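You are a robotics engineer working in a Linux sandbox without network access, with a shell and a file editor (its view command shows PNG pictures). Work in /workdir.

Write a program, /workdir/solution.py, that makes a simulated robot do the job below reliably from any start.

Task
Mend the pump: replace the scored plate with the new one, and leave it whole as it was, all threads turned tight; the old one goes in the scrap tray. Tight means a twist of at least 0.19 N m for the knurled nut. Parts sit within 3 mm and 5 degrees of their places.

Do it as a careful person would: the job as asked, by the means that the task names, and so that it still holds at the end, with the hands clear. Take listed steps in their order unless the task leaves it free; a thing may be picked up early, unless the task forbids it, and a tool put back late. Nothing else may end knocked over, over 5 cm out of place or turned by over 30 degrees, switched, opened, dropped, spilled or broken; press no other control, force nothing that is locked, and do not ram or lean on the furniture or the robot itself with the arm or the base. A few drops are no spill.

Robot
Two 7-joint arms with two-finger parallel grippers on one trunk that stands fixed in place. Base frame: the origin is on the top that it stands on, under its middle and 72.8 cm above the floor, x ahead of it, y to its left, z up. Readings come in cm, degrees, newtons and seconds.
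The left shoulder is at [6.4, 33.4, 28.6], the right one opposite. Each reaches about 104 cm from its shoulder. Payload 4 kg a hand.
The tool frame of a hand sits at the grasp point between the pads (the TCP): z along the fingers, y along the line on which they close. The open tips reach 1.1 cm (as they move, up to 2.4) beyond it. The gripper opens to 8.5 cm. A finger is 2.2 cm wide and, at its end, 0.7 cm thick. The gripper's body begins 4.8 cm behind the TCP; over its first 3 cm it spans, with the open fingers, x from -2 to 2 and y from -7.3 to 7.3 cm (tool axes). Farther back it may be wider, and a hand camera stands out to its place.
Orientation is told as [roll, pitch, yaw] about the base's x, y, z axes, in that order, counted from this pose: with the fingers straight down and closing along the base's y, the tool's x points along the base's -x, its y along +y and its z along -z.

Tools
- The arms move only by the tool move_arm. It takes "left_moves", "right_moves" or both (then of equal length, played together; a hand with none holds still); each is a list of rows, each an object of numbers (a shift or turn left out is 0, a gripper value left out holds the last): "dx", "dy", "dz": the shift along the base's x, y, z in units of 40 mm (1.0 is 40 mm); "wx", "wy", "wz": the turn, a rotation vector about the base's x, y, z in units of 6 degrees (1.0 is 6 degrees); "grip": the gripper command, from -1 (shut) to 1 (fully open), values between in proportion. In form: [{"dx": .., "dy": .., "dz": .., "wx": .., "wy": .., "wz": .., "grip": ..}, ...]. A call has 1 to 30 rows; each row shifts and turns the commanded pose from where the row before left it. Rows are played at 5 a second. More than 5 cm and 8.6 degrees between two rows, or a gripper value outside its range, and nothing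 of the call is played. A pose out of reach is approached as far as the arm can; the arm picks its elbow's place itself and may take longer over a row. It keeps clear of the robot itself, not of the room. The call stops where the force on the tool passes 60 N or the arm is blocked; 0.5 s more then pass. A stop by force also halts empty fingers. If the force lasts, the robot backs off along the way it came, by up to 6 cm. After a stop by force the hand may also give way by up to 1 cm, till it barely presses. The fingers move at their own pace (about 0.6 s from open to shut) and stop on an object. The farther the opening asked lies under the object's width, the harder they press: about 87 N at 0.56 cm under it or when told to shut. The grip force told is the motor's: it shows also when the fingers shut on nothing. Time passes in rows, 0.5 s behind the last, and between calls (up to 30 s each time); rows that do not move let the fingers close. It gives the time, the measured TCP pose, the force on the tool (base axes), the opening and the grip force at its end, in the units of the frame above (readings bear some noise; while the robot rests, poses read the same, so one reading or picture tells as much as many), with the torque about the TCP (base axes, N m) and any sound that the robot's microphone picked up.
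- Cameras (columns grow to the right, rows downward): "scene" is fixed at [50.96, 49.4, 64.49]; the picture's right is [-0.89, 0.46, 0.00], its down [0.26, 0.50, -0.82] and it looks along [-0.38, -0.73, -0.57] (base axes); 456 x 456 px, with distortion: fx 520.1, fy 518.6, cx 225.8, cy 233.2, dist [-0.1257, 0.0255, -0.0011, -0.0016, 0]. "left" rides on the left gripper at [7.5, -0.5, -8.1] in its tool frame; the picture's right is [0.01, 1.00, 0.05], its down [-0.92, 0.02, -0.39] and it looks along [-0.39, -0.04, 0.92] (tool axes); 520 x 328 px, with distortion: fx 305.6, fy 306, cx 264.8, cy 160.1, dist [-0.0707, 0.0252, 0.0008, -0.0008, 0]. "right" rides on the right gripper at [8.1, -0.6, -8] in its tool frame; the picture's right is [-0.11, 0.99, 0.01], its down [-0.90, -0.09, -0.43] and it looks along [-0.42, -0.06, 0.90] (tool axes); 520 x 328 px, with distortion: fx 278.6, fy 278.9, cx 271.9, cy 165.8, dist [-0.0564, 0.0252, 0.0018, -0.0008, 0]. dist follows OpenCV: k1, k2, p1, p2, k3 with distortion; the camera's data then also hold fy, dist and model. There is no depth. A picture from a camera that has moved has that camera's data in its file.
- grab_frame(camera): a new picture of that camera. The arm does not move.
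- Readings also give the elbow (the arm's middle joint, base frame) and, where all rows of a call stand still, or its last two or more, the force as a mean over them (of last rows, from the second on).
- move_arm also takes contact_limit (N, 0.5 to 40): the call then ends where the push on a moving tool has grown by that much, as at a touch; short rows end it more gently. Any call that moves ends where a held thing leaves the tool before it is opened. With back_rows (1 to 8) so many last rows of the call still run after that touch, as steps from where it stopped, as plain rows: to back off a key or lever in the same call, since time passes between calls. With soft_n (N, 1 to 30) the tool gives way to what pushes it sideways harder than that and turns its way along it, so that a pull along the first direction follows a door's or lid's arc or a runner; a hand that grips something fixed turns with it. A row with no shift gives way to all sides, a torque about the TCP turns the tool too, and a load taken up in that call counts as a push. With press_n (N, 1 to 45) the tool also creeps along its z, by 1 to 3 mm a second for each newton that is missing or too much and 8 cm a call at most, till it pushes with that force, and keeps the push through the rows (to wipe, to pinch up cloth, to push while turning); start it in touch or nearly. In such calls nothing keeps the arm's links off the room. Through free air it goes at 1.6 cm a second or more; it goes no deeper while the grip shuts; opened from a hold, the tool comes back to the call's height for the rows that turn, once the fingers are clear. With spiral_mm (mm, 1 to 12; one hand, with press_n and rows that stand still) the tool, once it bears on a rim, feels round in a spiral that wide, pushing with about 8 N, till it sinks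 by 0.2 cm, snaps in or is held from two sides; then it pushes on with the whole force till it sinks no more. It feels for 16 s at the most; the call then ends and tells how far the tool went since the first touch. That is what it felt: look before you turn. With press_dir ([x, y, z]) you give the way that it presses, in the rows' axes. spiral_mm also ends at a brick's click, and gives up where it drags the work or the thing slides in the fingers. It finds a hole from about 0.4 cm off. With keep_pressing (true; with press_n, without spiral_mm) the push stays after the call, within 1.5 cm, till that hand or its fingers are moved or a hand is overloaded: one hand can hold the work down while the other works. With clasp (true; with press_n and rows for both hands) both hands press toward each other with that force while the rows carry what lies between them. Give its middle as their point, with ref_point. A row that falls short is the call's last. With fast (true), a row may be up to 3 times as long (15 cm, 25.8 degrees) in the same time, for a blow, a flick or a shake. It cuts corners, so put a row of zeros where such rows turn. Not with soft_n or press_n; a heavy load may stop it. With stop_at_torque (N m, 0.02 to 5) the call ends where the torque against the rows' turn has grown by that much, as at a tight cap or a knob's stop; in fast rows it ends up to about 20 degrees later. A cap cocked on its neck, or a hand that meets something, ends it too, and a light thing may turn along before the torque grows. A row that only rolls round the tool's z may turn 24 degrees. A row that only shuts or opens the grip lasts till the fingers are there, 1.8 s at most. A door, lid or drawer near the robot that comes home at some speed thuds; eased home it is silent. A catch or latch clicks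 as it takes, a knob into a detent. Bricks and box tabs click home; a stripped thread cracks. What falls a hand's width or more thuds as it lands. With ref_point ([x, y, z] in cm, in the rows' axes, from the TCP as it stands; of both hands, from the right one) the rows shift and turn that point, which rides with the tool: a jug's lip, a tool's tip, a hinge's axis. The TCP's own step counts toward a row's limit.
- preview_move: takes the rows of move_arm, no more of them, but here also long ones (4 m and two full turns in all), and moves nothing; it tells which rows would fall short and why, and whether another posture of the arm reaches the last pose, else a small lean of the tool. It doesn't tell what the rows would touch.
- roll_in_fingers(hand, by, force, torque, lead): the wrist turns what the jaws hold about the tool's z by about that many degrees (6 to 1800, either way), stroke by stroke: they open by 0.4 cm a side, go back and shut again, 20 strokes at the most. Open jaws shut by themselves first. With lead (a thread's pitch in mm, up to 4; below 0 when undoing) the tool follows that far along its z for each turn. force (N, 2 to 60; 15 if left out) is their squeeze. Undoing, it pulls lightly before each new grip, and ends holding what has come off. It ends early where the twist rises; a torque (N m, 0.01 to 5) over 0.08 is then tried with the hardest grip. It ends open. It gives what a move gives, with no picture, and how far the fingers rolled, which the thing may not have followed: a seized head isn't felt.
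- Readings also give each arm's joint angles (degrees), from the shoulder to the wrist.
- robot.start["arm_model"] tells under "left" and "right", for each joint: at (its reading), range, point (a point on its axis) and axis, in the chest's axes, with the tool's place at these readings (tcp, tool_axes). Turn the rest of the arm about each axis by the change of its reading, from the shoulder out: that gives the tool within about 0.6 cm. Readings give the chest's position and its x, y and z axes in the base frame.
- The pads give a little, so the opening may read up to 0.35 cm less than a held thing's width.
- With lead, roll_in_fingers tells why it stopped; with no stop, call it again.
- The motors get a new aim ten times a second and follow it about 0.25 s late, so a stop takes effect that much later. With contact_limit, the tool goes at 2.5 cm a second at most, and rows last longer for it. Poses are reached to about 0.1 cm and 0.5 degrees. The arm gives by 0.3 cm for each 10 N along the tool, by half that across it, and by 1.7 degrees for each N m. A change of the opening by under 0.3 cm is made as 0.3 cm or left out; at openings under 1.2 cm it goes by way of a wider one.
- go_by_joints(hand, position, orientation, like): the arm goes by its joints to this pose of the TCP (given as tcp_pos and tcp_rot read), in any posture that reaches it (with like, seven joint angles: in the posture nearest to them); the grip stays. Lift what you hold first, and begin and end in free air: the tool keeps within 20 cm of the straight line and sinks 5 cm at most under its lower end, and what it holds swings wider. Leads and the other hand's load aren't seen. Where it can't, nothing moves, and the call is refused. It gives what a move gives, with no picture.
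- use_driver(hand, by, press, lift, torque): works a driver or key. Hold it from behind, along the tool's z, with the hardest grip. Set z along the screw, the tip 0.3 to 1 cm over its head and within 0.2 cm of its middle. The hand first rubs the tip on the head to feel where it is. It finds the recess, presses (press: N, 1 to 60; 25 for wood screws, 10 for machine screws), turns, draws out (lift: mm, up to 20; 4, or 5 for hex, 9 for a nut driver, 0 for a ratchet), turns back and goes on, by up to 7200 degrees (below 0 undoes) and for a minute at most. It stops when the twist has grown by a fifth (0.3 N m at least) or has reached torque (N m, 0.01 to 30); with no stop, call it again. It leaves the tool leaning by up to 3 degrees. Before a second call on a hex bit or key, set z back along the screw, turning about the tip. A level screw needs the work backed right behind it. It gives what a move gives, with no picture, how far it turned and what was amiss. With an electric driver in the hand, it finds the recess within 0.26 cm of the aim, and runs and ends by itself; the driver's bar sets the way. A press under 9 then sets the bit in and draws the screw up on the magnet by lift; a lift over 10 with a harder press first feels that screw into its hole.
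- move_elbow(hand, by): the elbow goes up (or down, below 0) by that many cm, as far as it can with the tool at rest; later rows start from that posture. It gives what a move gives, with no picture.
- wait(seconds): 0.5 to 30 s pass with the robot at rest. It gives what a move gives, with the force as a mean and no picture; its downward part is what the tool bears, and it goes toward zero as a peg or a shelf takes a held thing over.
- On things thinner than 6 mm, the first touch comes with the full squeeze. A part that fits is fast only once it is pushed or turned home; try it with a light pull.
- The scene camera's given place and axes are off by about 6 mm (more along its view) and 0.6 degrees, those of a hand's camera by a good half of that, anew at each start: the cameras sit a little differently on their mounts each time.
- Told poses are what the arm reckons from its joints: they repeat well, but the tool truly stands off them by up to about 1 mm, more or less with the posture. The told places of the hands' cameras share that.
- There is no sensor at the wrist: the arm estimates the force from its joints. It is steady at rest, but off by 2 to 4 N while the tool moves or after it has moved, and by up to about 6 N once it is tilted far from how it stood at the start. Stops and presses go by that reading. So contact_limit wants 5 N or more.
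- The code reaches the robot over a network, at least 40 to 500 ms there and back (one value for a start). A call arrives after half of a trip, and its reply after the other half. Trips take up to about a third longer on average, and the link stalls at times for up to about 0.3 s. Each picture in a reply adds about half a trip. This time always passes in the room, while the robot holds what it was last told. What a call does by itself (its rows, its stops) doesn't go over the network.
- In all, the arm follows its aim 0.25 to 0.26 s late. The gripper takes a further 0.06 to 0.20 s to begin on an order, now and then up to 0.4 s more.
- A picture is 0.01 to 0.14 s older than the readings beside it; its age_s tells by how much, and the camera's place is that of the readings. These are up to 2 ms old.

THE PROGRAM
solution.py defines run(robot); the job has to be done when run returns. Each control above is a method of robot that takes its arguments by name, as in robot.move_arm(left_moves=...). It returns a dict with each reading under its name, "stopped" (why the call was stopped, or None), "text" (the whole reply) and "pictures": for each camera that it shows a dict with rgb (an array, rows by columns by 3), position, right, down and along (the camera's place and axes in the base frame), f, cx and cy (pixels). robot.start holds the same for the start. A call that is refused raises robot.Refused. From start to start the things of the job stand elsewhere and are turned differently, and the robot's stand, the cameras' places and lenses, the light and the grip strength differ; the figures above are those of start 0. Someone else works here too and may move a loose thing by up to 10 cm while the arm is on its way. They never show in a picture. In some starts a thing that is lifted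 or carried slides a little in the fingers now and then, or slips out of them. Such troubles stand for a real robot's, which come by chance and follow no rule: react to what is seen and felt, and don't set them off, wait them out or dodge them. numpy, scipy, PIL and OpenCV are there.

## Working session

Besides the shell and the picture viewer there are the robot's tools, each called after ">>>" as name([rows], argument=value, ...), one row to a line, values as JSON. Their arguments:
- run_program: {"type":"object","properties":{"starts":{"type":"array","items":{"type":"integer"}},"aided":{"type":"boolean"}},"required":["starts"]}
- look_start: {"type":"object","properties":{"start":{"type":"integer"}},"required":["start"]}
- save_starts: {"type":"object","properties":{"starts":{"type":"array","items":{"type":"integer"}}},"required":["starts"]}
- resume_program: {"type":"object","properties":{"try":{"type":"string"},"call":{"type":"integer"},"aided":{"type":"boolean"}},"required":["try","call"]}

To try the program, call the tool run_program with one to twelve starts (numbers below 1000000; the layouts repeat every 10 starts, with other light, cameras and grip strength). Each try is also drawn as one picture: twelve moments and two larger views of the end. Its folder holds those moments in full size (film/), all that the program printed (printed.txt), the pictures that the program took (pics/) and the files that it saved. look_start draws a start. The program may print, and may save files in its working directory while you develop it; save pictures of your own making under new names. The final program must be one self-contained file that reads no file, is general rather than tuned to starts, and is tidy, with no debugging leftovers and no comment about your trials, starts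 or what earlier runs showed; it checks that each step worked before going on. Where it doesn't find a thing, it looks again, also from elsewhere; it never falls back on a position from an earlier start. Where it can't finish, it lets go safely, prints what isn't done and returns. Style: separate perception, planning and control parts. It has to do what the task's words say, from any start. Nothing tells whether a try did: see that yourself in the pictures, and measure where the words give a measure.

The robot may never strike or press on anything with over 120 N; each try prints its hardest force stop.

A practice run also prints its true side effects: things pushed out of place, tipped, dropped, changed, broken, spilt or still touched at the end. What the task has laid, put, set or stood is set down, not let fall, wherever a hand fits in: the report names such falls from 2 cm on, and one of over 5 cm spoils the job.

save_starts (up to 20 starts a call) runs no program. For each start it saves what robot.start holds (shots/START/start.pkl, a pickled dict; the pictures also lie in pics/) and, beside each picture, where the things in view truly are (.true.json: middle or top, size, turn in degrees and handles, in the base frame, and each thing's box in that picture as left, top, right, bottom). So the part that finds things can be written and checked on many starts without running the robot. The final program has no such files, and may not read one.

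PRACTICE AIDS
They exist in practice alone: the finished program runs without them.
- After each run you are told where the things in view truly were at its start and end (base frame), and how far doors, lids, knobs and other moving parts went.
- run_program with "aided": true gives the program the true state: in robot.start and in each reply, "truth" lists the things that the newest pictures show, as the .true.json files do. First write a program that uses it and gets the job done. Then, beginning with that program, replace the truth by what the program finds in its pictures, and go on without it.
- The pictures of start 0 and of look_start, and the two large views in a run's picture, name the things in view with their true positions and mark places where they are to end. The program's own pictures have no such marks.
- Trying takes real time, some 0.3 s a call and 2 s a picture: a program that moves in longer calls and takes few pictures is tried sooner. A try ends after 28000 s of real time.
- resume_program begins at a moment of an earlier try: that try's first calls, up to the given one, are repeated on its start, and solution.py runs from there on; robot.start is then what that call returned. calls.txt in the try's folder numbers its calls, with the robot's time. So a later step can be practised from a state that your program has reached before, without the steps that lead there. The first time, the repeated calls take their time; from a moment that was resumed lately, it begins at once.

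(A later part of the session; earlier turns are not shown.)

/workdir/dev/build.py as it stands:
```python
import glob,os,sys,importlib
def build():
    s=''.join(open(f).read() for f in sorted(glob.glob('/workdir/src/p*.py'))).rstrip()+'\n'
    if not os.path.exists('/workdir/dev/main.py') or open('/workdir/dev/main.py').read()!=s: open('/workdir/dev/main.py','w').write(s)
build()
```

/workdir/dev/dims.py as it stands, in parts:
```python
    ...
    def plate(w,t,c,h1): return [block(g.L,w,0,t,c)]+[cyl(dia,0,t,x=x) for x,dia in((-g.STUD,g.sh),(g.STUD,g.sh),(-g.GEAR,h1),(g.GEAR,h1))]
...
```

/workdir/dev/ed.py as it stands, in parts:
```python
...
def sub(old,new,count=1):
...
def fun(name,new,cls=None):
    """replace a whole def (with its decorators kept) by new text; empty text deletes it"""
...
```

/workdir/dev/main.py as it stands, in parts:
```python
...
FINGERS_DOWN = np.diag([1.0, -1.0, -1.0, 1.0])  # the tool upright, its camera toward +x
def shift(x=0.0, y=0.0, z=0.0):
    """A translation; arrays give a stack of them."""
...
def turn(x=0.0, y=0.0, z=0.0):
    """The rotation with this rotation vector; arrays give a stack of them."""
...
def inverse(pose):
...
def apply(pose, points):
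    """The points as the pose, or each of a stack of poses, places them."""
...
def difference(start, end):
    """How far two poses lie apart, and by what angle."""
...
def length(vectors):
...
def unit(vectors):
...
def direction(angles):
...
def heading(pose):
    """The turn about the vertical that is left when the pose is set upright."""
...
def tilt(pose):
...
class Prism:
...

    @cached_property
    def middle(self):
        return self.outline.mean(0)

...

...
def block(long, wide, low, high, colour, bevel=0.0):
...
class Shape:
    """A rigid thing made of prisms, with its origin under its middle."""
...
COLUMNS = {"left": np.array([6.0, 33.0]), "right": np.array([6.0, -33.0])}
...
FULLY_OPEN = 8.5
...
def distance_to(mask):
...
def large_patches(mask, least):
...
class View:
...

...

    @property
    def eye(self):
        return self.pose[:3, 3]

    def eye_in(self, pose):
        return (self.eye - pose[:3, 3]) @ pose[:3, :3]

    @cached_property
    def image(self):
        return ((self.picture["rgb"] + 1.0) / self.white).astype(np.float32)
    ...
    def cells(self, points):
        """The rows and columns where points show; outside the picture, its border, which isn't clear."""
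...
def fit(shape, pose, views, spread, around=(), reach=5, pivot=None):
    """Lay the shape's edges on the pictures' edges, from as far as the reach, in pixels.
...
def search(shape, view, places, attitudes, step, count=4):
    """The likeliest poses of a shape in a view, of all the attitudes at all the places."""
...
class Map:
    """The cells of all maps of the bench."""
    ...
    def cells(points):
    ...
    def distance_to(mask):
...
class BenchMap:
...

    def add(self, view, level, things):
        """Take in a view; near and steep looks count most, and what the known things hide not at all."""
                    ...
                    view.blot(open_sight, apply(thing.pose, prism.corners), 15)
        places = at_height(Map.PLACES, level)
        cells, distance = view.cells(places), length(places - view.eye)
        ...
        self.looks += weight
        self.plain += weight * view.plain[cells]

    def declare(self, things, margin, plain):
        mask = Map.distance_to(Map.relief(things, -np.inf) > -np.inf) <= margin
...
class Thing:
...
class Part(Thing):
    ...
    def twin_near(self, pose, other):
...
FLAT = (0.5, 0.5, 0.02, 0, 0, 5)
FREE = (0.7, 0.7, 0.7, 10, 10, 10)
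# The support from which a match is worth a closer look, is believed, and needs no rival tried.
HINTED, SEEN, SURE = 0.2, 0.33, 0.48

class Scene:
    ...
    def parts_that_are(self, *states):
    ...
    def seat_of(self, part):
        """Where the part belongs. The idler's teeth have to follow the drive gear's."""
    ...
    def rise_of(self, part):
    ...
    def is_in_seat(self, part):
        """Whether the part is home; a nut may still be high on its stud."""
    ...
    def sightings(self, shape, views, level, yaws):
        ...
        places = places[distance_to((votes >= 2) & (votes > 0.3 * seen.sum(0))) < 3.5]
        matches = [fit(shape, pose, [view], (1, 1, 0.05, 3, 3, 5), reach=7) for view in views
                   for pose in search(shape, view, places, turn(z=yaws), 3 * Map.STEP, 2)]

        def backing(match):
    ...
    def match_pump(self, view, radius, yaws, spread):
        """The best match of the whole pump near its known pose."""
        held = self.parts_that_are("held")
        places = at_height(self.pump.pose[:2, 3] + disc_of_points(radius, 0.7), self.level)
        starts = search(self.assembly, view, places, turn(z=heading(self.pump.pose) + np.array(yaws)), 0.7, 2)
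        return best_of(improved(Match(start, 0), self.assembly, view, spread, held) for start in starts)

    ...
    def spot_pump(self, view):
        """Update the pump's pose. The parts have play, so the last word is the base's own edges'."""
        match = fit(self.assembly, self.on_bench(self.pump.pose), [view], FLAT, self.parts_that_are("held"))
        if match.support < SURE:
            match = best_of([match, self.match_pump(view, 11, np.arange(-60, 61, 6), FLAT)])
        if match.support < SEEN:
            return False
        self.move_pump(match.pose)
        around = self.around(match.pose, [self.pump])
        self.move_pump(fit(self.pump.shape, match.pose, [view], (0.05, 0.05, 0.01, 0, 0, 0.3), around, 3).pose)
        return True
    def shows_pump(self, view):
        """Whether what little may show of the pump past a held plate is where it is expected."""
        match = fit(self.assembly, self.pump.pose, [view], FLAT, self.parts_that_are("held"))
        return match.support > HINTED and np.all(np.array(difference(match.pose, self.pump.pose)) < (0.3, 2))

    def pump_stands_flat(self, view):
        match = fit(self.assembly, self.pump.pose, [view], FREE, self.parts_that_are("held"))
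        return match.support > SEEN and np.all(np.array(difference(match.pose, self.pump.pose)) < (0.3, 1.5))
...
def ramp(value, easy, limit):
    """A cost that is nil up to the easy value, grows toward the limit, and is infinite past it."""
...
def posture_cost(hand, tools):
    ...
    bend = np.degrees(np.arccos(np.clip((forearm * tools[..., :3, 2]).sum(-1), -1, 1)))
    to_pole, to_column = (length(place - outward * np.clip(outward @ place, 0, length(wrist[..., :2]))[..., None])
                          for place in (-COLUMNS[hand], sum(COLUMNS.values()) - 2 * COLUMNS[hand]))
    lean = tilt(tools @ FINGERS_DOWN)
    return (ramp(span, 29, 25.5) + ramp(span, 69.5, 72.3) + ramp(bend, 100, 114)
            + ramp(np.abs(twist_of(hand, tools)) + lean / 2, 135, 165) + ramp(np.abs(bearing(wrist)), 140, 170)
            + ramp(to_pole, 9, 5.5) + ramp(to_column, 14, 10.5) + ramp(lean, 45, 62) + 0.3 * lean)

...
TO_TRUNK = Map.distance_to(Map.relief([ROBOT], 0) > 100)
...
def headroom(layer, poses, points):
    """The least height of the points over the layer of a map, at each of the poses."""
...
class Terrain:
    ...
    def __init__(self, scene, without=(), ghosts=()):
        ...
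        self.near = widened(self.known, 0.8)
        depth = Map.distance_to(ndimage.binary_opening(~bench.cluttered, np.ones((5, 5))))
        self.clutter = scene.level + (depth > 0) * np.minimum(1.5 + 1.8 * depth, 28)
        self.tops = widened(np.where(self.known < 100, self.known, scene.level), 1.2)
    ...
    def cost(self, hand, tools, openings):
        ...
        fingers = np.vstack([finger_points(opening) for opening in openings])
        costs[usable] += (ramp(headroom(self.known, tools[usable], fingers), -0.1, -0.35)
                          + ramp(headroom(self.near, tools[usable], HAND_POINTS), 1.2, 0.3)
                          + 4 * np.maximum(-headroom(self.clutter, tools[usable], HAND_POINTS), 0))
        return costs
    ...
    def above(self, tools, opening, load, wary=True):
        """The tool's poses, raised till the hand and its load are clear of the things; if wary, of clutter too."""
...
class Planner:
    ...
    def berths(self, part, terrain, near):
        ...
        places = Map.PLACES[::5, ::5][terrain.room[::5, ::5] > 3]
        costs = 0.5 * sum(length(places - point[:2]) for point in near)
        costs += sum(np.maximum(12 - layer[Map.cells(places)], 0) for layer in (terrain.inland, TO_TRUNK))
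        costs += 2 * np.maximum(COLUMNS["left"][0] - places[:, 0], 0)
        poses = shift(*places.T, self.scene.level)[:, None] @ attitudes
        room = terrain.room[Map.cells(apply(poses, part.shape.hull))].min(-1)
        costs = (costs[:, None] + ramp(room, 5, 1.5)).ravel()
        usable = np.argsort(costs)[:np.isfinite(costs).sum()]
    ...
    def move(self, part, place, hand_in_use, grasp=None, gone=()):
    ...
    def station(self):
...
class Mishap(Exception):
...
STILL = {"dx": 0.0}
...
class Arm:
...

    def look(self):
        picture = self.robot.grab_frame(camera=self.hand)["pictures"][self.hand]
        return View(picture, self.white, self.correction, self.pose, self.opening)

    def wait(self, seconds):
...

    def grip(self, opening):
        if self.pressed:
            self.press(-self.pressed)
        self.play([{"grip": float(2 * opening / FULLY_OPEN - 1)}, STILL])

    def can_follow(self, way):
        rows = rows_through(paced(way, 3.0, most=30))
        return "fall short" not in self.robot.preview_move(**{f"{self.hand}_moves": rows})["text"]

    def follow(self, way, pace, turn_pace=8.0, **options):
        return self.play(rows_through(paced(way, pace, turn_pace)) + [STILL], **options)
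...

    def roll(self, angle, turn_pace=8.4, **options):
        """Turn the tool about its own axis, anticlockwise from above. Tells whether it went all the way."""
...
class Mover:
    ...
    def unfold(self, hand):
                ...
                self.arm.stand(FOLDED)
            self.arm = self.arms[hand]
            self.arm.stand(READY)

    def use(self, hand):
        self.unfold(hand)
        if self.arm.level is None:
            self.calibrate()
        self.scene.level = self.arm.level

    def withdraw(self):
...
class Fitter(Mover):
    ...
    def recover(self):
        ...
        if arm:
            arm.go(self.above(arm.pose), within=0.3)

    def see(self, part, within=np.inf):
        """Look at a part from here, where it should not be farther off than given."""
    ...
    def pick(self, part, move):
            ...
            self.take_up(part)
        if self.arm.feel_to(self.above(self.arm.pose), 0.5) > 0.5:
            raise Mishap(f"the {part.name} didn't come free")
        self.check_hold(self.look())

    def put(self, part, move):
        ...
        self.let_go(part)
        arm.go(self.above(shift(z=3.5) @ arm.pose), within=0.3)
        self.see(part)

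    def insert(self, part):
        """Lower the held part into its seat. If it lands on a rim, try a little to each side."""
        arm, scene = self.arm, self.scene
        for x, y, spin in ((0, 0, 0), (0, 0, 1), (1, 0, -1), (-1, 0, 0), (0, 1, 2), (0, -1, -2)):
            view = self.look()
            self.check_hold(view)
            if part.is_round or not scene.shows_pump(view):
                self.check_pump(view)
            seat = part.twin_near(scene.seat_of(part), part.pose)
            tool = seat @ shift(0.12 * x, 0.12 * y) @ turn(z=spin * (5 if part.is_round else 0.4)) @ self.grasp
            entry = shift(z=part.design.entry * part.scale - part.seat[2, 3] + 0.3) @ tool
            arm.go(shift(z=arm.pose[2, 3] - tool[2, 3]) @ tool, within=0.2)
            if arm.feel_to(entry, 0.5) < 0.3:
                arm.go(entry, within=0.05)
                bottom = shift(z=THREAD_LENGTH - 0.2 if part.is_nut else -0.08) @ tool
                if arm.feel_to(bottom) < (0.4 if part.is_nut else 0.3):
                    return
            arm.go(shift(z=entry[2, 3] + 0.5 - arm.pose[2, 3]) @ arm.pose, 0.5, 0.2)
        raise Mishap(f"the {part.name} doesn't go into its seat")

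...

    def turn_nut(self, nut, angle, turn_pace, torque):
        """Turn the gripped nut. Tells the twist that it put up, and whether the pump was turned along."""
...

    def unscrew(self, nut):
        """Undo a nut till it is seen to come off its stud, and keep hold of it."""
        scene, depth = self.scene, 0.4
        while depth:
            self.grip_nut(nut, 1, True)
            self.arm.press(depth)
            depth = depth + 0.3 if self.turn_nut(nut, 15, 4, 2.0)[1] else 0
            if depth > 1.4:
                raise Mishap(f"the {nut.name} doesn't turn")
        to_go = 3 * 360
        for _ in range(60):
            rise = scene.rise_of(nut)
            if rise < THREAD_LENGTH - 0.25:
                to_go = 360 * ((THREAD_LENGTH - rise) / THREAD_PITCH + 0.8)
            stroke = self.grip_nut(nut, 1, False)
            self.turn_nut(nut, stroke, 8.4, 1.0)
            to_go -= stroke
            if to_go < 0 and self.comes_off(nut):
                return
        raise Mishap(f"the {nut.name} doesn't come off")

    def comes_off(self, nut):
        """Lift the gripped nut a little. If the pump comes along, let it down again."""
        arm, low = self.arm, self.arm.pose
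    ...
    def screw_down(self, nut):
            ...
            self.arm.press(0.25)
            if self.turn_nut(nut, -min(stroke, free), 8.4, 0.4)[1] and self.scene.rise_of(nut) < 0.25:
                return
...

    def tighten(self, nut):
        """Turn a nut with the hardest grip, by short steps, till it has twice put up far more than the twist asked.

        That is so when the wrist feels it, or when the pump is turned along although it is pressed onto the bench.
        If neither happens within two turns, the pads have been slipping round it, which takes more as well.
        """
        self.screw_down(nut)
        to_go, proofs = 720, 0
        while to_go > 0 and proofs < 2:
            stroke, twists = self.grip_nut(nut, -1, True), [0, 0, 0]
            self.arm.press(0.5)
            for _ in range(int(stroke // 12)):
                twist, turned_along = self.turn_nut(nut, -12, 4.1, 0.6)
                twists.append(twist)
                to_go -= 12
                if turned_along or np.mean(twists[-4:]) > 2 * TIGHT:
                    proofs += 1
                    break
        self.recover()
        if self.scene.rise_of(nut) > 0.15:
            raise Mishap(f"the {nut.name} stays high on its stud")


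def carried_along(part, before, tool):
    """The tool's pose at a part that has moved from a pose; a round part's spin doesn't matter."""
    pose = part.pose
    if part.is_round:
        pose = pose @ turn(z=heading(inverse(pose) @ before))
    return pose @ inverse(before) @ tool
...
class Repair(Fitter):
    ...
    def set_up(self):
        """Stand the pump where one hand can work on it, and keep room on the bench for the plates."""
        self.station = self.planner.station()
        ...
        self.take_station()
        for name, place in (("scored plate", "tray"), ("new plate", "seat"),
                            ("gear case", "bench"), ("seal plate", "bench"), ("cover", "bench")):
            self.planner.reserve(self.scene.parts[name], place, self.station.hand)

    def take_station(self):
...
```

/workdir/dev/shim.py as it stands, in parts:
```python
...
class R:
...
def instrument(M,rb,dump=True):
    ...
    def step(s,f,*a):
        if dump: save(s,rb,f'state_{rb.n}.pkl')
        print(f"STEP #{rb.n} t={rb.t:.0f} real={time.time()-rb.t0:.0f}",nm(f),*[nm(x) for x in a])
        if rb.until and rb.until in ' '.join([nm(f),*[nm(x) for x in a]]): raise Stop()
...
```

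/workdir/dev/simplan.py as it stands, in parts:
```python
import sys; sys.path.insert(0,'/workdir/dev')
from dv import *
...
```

```bash
cd /workdir && cat > /tmp/e1.py <<'EOF'
import sys; sys.path.insert(0,'/workdir/dev')
from ed import *
# ---- memory
sub('''    @cached_property
    def image(self):''','''    def forget(self):
        """Free the memory of what has been worked out from the picture."""
        for name in ("image", "gradients", "colours", "to_edges"):
            vars(self).pop(name, None)

    @cached_property
    def image(self):''')
sub('''        self.plain += weight * view.plain[cells]
''','''        self.plain += weight * view.plain[cells]
        view.forget()
''')
sub('''        matches = [fit(shape, pose, [view], (1, 1, 0.05, 3, 3, 5), reach=7) for view in views
                   for pose in search(shape, view, places, turn(z=yaws), 3 * Map.STEP, 2)]
''','''        matches = []
        for view in views:
            matches += [fit(shape, pose, [view], (1, 1, 0.05, 3, 3, 5), reach=7)
                        for pose in search(shape, view, places, turn(z=yaws), 3 * Map.STEP, 2)]
            view.forget()
''')
sub('''    def look(self):
        if self.held:''','''    def look(self):
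        for view in self.overviews:
            view.forget()
        if self.held:''')
sub('''        room = terrain.room[Map.cells(apply(poses, part.shape.hull))].min(-1)
        costs = (costs[:, None] + ramp(room, 5, 1.5)).ravel()''','''        room = np.column_stack([terrain.room[Map.cells(places[:, None] + hull[:, :2])].min(1)
                                for hull in apply(attitudes, part.shape.hull)])
        costs = (costs[:, None] + ramp(room, 5, 1.5)).ravel()''')
# ---- tall clutter
sub('''    def add(self, view, level, things):''','''    @property
    def heights(self):
        """How high the clutter may rise: a small patch gently from its rim, a broad one sheer."""
        plain = large_patches(ndimage.binary_opening(~self.cluttered, np.ones((5, 5))), 60 / Map.STEP ** 2)
        depth = Map.distance_to(plain)
        broad = ~plain & (Map.distance_to(Map.distance_to(plain | ~self.inside) > 7.5) < 13)
        return np.where(Map.distance_to(broad) < 1, 30, ~plain * np.minimum(1.5 + 1.8 * depth, 30)).astype(np.float32)

    def add(self, view, level, things):''')
sub('''        depth = Map.distance_to(ndimage.binary_opening(~bench.cluttered, np.ones((5, 5))))
        self.clutter = scene.level + (depth > 0) * np.minimum(1.5 + 1.8 * depth, 28)''','''        self.clutter = scene.level + bench.heights''')
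# ---- the robot's own margin round the columns
sub('''    lean = tilt(tools @ FINGERS_DOWN)
    return (ramp(span''','''    gripper = apply(tools, np.array([[2.0, 0.0, -9.0]]))[..., 0, :2] - other
    lean = tilt(tools @ FINGERS_DOWN)
    return (ramp(span''')
sub('''    to_pole, to_column = (''','''    other = sum(COLUMNS.values()) - COLUMNS[hand]
    to_pole, to_column = (''')
sub('(-COLUMNS[hand], sum(COLUMNS.values()) - 2 * COLUMNS[hand]))','(-COLUMNS[hand], other - COLUMNS[hand]))')
sub('''            + ramp(to_pole, 9, 5.5) + ramp(to_column, 14, 10.5) + ramp(lean, 45, 62) + 0.3 * lean)''','''            + ramp(to_pole, 9, 5.5) + ramp(to_column, 14, 10.5) + ramp(length(gripper), 14.8, 13.8)
            + ramp(lean, 45, 62) + 0.3 * lean)''')
sub('''        costs[usable] += (ramp(headroom(self.known, tools[usable], fingers), -0.1, -0.35)
''','''        costs[usable] += (ramp(headroom(self.known, tools[usable], fingers), -0.1, -0.35)
                          + 5 * (headroom(self.near, tools[usable], fingers) < -0.35)
''')
# ---- berths and routes keep what can roll inland
sub('''        costs = 0.5 * sum(length(places - point[:2]) for point in near)
        costs += sum(np.maximum(12 - layer[Map.cells(places)], 0) for layer in (terrain.inland, TO_TRUNK))
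        costs += 2 * np.maximum(COLUMNS["left"][0] - places[:, 0], 0)
''','''        haul, brink = (1.0, 20) if part.is_round else (0.5, 10)  # what can roll stays near, and well inland
        costs = (haul * sum(length(places - point[:2]) for point in near)
                 + np.maximum(brink - terrain.inland[Map.cells(places)], 0)
                 + np.maximum(10 - TO_TRUNK[Map.cells(places)], 0) + 2 * np.maximum(COLUMNS["left"][0] - places[:, 0], 0))
''')
fun('reserve','''
    def reserve(self, errands, hand):
        """Keep room on the bench for the parts that will need it on their way. Tells whether there is a way for all."""
        self.reserved.clear()
        moves = []
        for part, place in errands:
            moves.append(self.move(part, place, hand, gone=self.scene.parts_that_are("seated")))
            if moves[-1].place == "bench":
                fingers = [] if part.is_round else [block(3, part.width + 4, 0, 1, "grey")]
                self.reserved[part] = Thing(part.name, Shape(part.shape.solids + fingers), moves[-1].goal)
        return all(np.isfinite(move.cost) for move in moves)
''','Planner')
sub('''        for name, place in (("scored plate", "tray"), ("new plate", "seat"),
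                            ("gear case", "bench"), ("seal plate", "bench"), ("cover", "bench")):
            self.planner.reserve(self.scene.parts[name], place, self.station.hand)
''','''        self.reserve_room(self.station.hand)

    def reserve_room(self, hand):
        """The parts that can roll get the best places, unless that leaves no room for a plate."""
        places = {"scored plate": "tray", "new plate": "seat"}
        errands = [(part, places.get(name, "bench")) for name, part in self.scene.parts.items()]
        if not self.planner.reserve(sorted(errands, key=lambda errand: not errand[0].is_round), hand):
            self.planner.reserve([errand for errand in errands if not errand[0].is_round], hand)
''')
sub('keep room on the bench for the plates."""','keep room on the bench for its parts."""')
# ---- pump sighting
sub('''        held = self.parts_that_are("held")
        places = at_height''','''        places = at_height''')
sub('self.assembly, view, spread, held) for start in starts)','self.assembly, view, spread, self.over_pump) for start in starts)')
sub('[view], FLAT, self.parts_that_are("held"))','[view], FLAT, self.over_pump)',2)
sub('[view], FREE, self.parts_that_are("held"))','[view], FREE, self.over_pump)')
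sub('''    @property
    def assembly(self):''','''    @property
    def over_pump(self):
        """The parts that may hide the pump, but don't sit in it."""
        return [part for part in self.parts_that_are("loose", "held") if length((part.centre - self.pump.centre)[:2]) < 7
                or part.state == "held"]

    @property
    def assembly(self):''')
sub('np.array(difference(match.pose, self.pump.pose)) < (0.3, 2))','np.array(difference(match.pose, self.pump.pose)) < (0.15, 1))')
sub('''        if match.support < SEEN:
            return False
        part.pose = part.twin_near(match.pose, part.pose)
        part.state = "seated" if self.is_in_seat(part) else "loose"
        return True''','''        seated = self.is_in_seat(replace(part, pose=match.pose))
        if match.support < (CLEAR if part.is_round and not seated else SEEN):
            return False
        part.pose, part.state = part.twin_near(match.pose, part.pose), "seated" if seated else "loose"
        return True''')
sub('''# The support from which a match is worth a closer look, is believed, and needs no rival tried.
HINTED, SEEN, SURE = 0.2, 0.33, 0.48''','''# The support from which a match is worth a closer look, is believed, is believed of a small stray part,
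# and needs no rival tried.
HINTED, SEEN, CLEAR, SURE = 0.2, 0.33, 0.42, 0.48''')
# ---- arm
fun('grip','''
    def grip(self, opening):
        """Move the fingers, and stop pressing. Tells by how much the twist on the tool fell as they moved."""
        before = self.twist
        self.play([{"grip": float(2 * opening / FULLY_OPEN - 1)}, STILL])
        fall = before - self.twist
        if self.pressed:
            self.press(-self.pressed)
        return fall
''','Arm')
sub('''    def roll(self, angle''','''    def ease_to(self, target, slack, spin):
        """Slide a held part along its pins to a pose, wriggling it where it catches. Tells whether it got there."""
        for width in (0.1, 0.13, 0.2, 0.28, 0.2):
            if self.feel_to(target, 0.4) < slack + width:
                return True
            phases = np.arange(0, 721, 45)
            swell = np.sin(np.radians(phases / 4)) ** 2
            x, y = 1.3 * width * swell * direction(phases).T
            pivot = shift(*self.pose[:3, 3])
            wriggle = (shift(x, y, np.clip((target - self.pose)[2, 3], -0.25, 0.15)) @ pivot
                       @ turn(z=spin * width * swell * np.sin(np.radians(1.5 * phases))) @ inverse(pivot) @ self.pose)
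            self.play(rows_through([self.pose, *wriggle]))
        return False

    def roll(self, angle''')
fun('insert','''
    def insert(self, part):
        """Lower the held part into its seat; a nut, onto the start of its thread."""
        arm, scene = self.arm, self.scene
        view = self.look()
        self.check_hold(view)
        if part.is_round or not scene.shows_pump(view):
            self.check_pump(view)
        tool = part.twin_near(scene.seat_of(part), part.pose) @ self.grasp
        entry = shift(z=part.design.entry * part.scale - part.seat[2, 3] + 0.3) @ tool
        arm.go(shift(z=arm.pose[2, 3] - tool[2, 3]) @ tool, within=0.2)
        self.pump_seen_by = None
        if arm.feel_to(entry, 0.5) < 0.3:
            arm.go(entry)
            end, slack = (0.4, 0.45) if part.is_nut else (-0.08, 0.12)
            if arm.ease_to(shift(z=end) @ tool, slack, part.wriggle):
                return
        raise Mishap(f"the {part.name} doesn't go into its seat")
''','Fitter')
sub('''        arm = self.arm
        self.travel(self.above(move.goal @ self.grasp))
        if move.place == "seat":
            self.insert(part)
        else:
''','''        arm = self.arm
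        if move.place == "seat":
            if self.pump_seen_by is not arm:
                self.check_pump(None)
            self.travel(self.above(part.twin_near(self.scene.seat_of(part), move.goal) @ self.grasp))
            self.insert(part)
        else:
            self.travel(self.above(move.goal @ self.grasp))
''')
sub('''        if self.arm.feel_to(self.above(self.arm.pose), 0.5) > 0.5:
            raise Mishap(f"the {part.name} didn't come free")
        self.check_hold''','''        self.rise()
        self.check_hold''')
sub('''        if arm:
            arm.go(self.above(arm.pose), within=0.3)
''','''        if arm:
            self.rise()

    def rise(self, least=0.0):
        """Lift the hand and its load clear of the things; where the other arm bars that, a little away from it."""
        arm = self.arm
        target = self.above(shift(z=least) @ arm.pose)
        if difference(arm.pose, target)[0] < 0.3:
            return
        away = shift(*unit(arm.pose[:2, 3] + COLUMNS[arm.hand] - sum(COLUMNS.values())))
        if self.held:
            if not any(arm.ease_to(pose, 0.4, self.held.wriggle) for pose in (target, away @ target)):
                raise Mishap(f"the {self.held.name} doesn't come free")
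            return
        try:
            arm.go(target, within=0.3)
        except Mishap:
            arm.go(away @ target, within=0.5)
''')
sub('''        arm.go(self.above(shift(z=3.5) @ arm.pose), within=0.3)
''','''        self.rise(3.5)
''')
sub('''    @property
    def seat(self):''','''    @property
    def wriggle(self):
        """By how many degrees it is wriggled for each cm that it is moved to and fro."""
        return 50 if self.is_round else 6

    @property
    def seat(self):''')
fun('turn_nut','''
    def turn_nut(self, nut, angle, turn_pace=8.4, **options):
        """Turn the gripped nut. Tells whether the pump stayed behind, as it should."""
        self.arm.roll(angle, turn_pace, **options)
        before = self.scene.pump.pose
        self.see(nut)
        return np.sign(angle) * heading(self.scene.pump.pose @ inverse(before)) < 3 + 0.015 * abs(angle)
''','Fitter')
fun('unscrew','''
    def unscrew(self, nut):
        """Undo a nut till it rises no more and is seen to come off its stud, and keep hold of it."""
        for depth in (0.4, 0.7, 1.0, 1.3):
            self.grip_nut(nut, 1, True)
            self.arm.press(depth)
            if self.turn_nut(nut, 15, 4):
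                break
        else:
            raise Mishap(f"the {nut.name} doesn't turn")
        highest, idle = -np.inf, 0
        for _ in range(60):
            stroke = self.grip_nut(nut, 1, False)
            if self.scene.rise_of(nut) > highest + 0.06:
                highest, idle = self.scene.rise_of(nut), 0
            self.turn_nut(nut, stroke, stop_at_torque=1.0)
            idle += stroke
            if idle > 560:
                if self.comes_off(nut):
                    return
                idle = 0
        raise Mishap(f"the {nut.name} doesn't come off")
''','Fitter')
sub('if self.turn_nut(nut, -min(stroke, free), 8.4, 0.4)[1] and self.scene.rise_of(nut) < 0.25:','if not self.turn_nut(nut, -min(stroke, free), stop_at_torque=0.5) and self.scene.rise_of(nut) < 0.25:')
fun('tighten','''
    def tighten(self, nut):
        """Turn a nut by short steps, with the pump pressed onto the bench, till it is measured to be tight.

        The wrist's reading drifts as the arm moves, so the twist is measured by its fall as the fingers let go.
        """
        arm = self.arm
        self.screw_down(nut)
        depth, twists = 0.5, []
        for _ in range(12):
            stroke = self.grip_nut(nut, -1, True)
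            arm.press(depth)
            readings = [0.0] * 5
            while len(readings) < 5 + stroke // 10 and np.mean(readings[-2:]) < 0.42 and np.mean(readings[-6:]) < 0.33:
                if not self.turn_nut(nut, -10, 4):
                    depth = min(depth + 0.25, 1.2)
                    break
                readings.append(arm.twist)
            twists.append(arm.grip(nut.width + 0.9))
            if any(np.mean(twists[-count:]) > TIGHT + 0.17 / np.sqrt(count) for count in range(1, len(twists) + 1)):
                break
        else:
            raise Mishap(f"the {nut.name} doesn't get tight")
        self.rise(3.5)
        self.see(nut)
        if self.scene.rise_of(nut) > 0.15:
            raise Mishap(f"the {nut.name} stays high on its stud")
''','Fitter')
EOF
python /tmp/e1.py && python dev/build.py && sed -i 's/^    pl.reserve_all.*/    rep.reserve_room(hand)/' dev/simplan.py && sed -i 's/real={time.time()-rb.t0:.0f}",nm(f)/real={time.time()-rb.t0:.0f},{__import__("resource").getrusage(0).ru_maxrss>>10}MB",nm(f)/' dev/shim.py && sed -i "s/__import__(\"resource\")/__import__('resource')/" dev/shim.py && timeout 560 python dev/simplan.py 016 0 1 2 13 4 5 7 8 9 | sed 's/ [a-z]*:[lr][0-9] / /g'
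```

```text
0 station 0 left d=[0. 0.] coup:l26 firs:l16 seco:l27 cove:l30(5,5) seal:l20 idle:l20 driv:l19 gear:l16 scor:r68(20,20) new:l41 driv:l0 seal:l1 cove:l7(5,5) firs:l0 7s
1 station 0 left d=[0. 0.] coup:l29 firs:l18 seco:l19 cove:l35(5,5) seal:l24 idle:l16 driv:l19 gear:l15 new:l26(23,10) driv:l0 seal:l0 cove:l12(5,5) firs:l0 7s
2 station 31 left d=[5.4 0. ] coup:l14 firs:l15^26 seco:NOWAY0l14 cove:l23 seal:l25^33 idle:l12^26 driv:l11 gear:l19^24 new:l76(33,40) gear:l0^24 idle:l0^26 seal:l0^33 seco:l0 firs:NOWAY0l0^26 12s
13 station 41 right d=[9.1 0. ] coup:r30^26 firs:r25^34 seco:NOWAYr26 cove:NOWAY0r42(20,20)^27 seal:r39(10,10)^34 idle:r21^32 driv:r20 gear:r20^33 scor:l56(20,20)^26 new:r44(5,5)^30 gear:r0^33 idle:r0^32 seal:r15(10,10)^34 cove:r29(20,20)^27 seco:NOWAY0NOWAYr13 firs:r2^34 coup:r0^26 13s
4 station 0 left d=[0. 0.] coup:l30 firs:l17 seco:l30 cove:r60(10,10) seal:r34(10,10) idle:r33 driv:l39 gear:l22 scor:l13(5,5) new:r41(7,10) gear:r14(10,10) driv:l25 seal:r38(10,10) cove:r13(10,10) seco:r19(15,15) firs:l29 8s
5 station 2 left d=[0. 0.] coup:l35 firs:l26 seco:l23 cove:l51(10,10) seal:l27 idle:l25 driv:l26 gear:l15 scor:l13(10,10) new:l58(19,20) driv:l0 seal:l0 cove:l19(10,10) firs:l0 7s
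7 station 26 left d=[2.1 0. ] coup:l24 firs:l20 seco:l18 cove:l53(10,10)^23 seal:l19 idle:l22 driv:l21 gear:l17 scor:l30(20,20) new:l7(24,0) driv:l0 seal:l0 cove:l19(10,10)^23 firs:l0 7s
8 station 0 left d=[0. 0.] coup:l25 firs:l16 seco:l29 cove:l39(5,5) seal:l21 idle:l16 driv:l15 gear:l17 scor:r60(25,25) new:r63(21,20) gear:l25 idle:l0 cove:l8(5,5) seco:l12 coup:l0 7s
9 station 0 right d=[0. 0.] coup:r17 firs:r14 seco:r12 cove:r39(15,15) seal:r29^33 idle:r12 driv:r14 gear:r19 new:l33(8,0) gear:l0^24 idle:l0 seal:r27^33 cove:r26(15,15) firs:r0 10s
```

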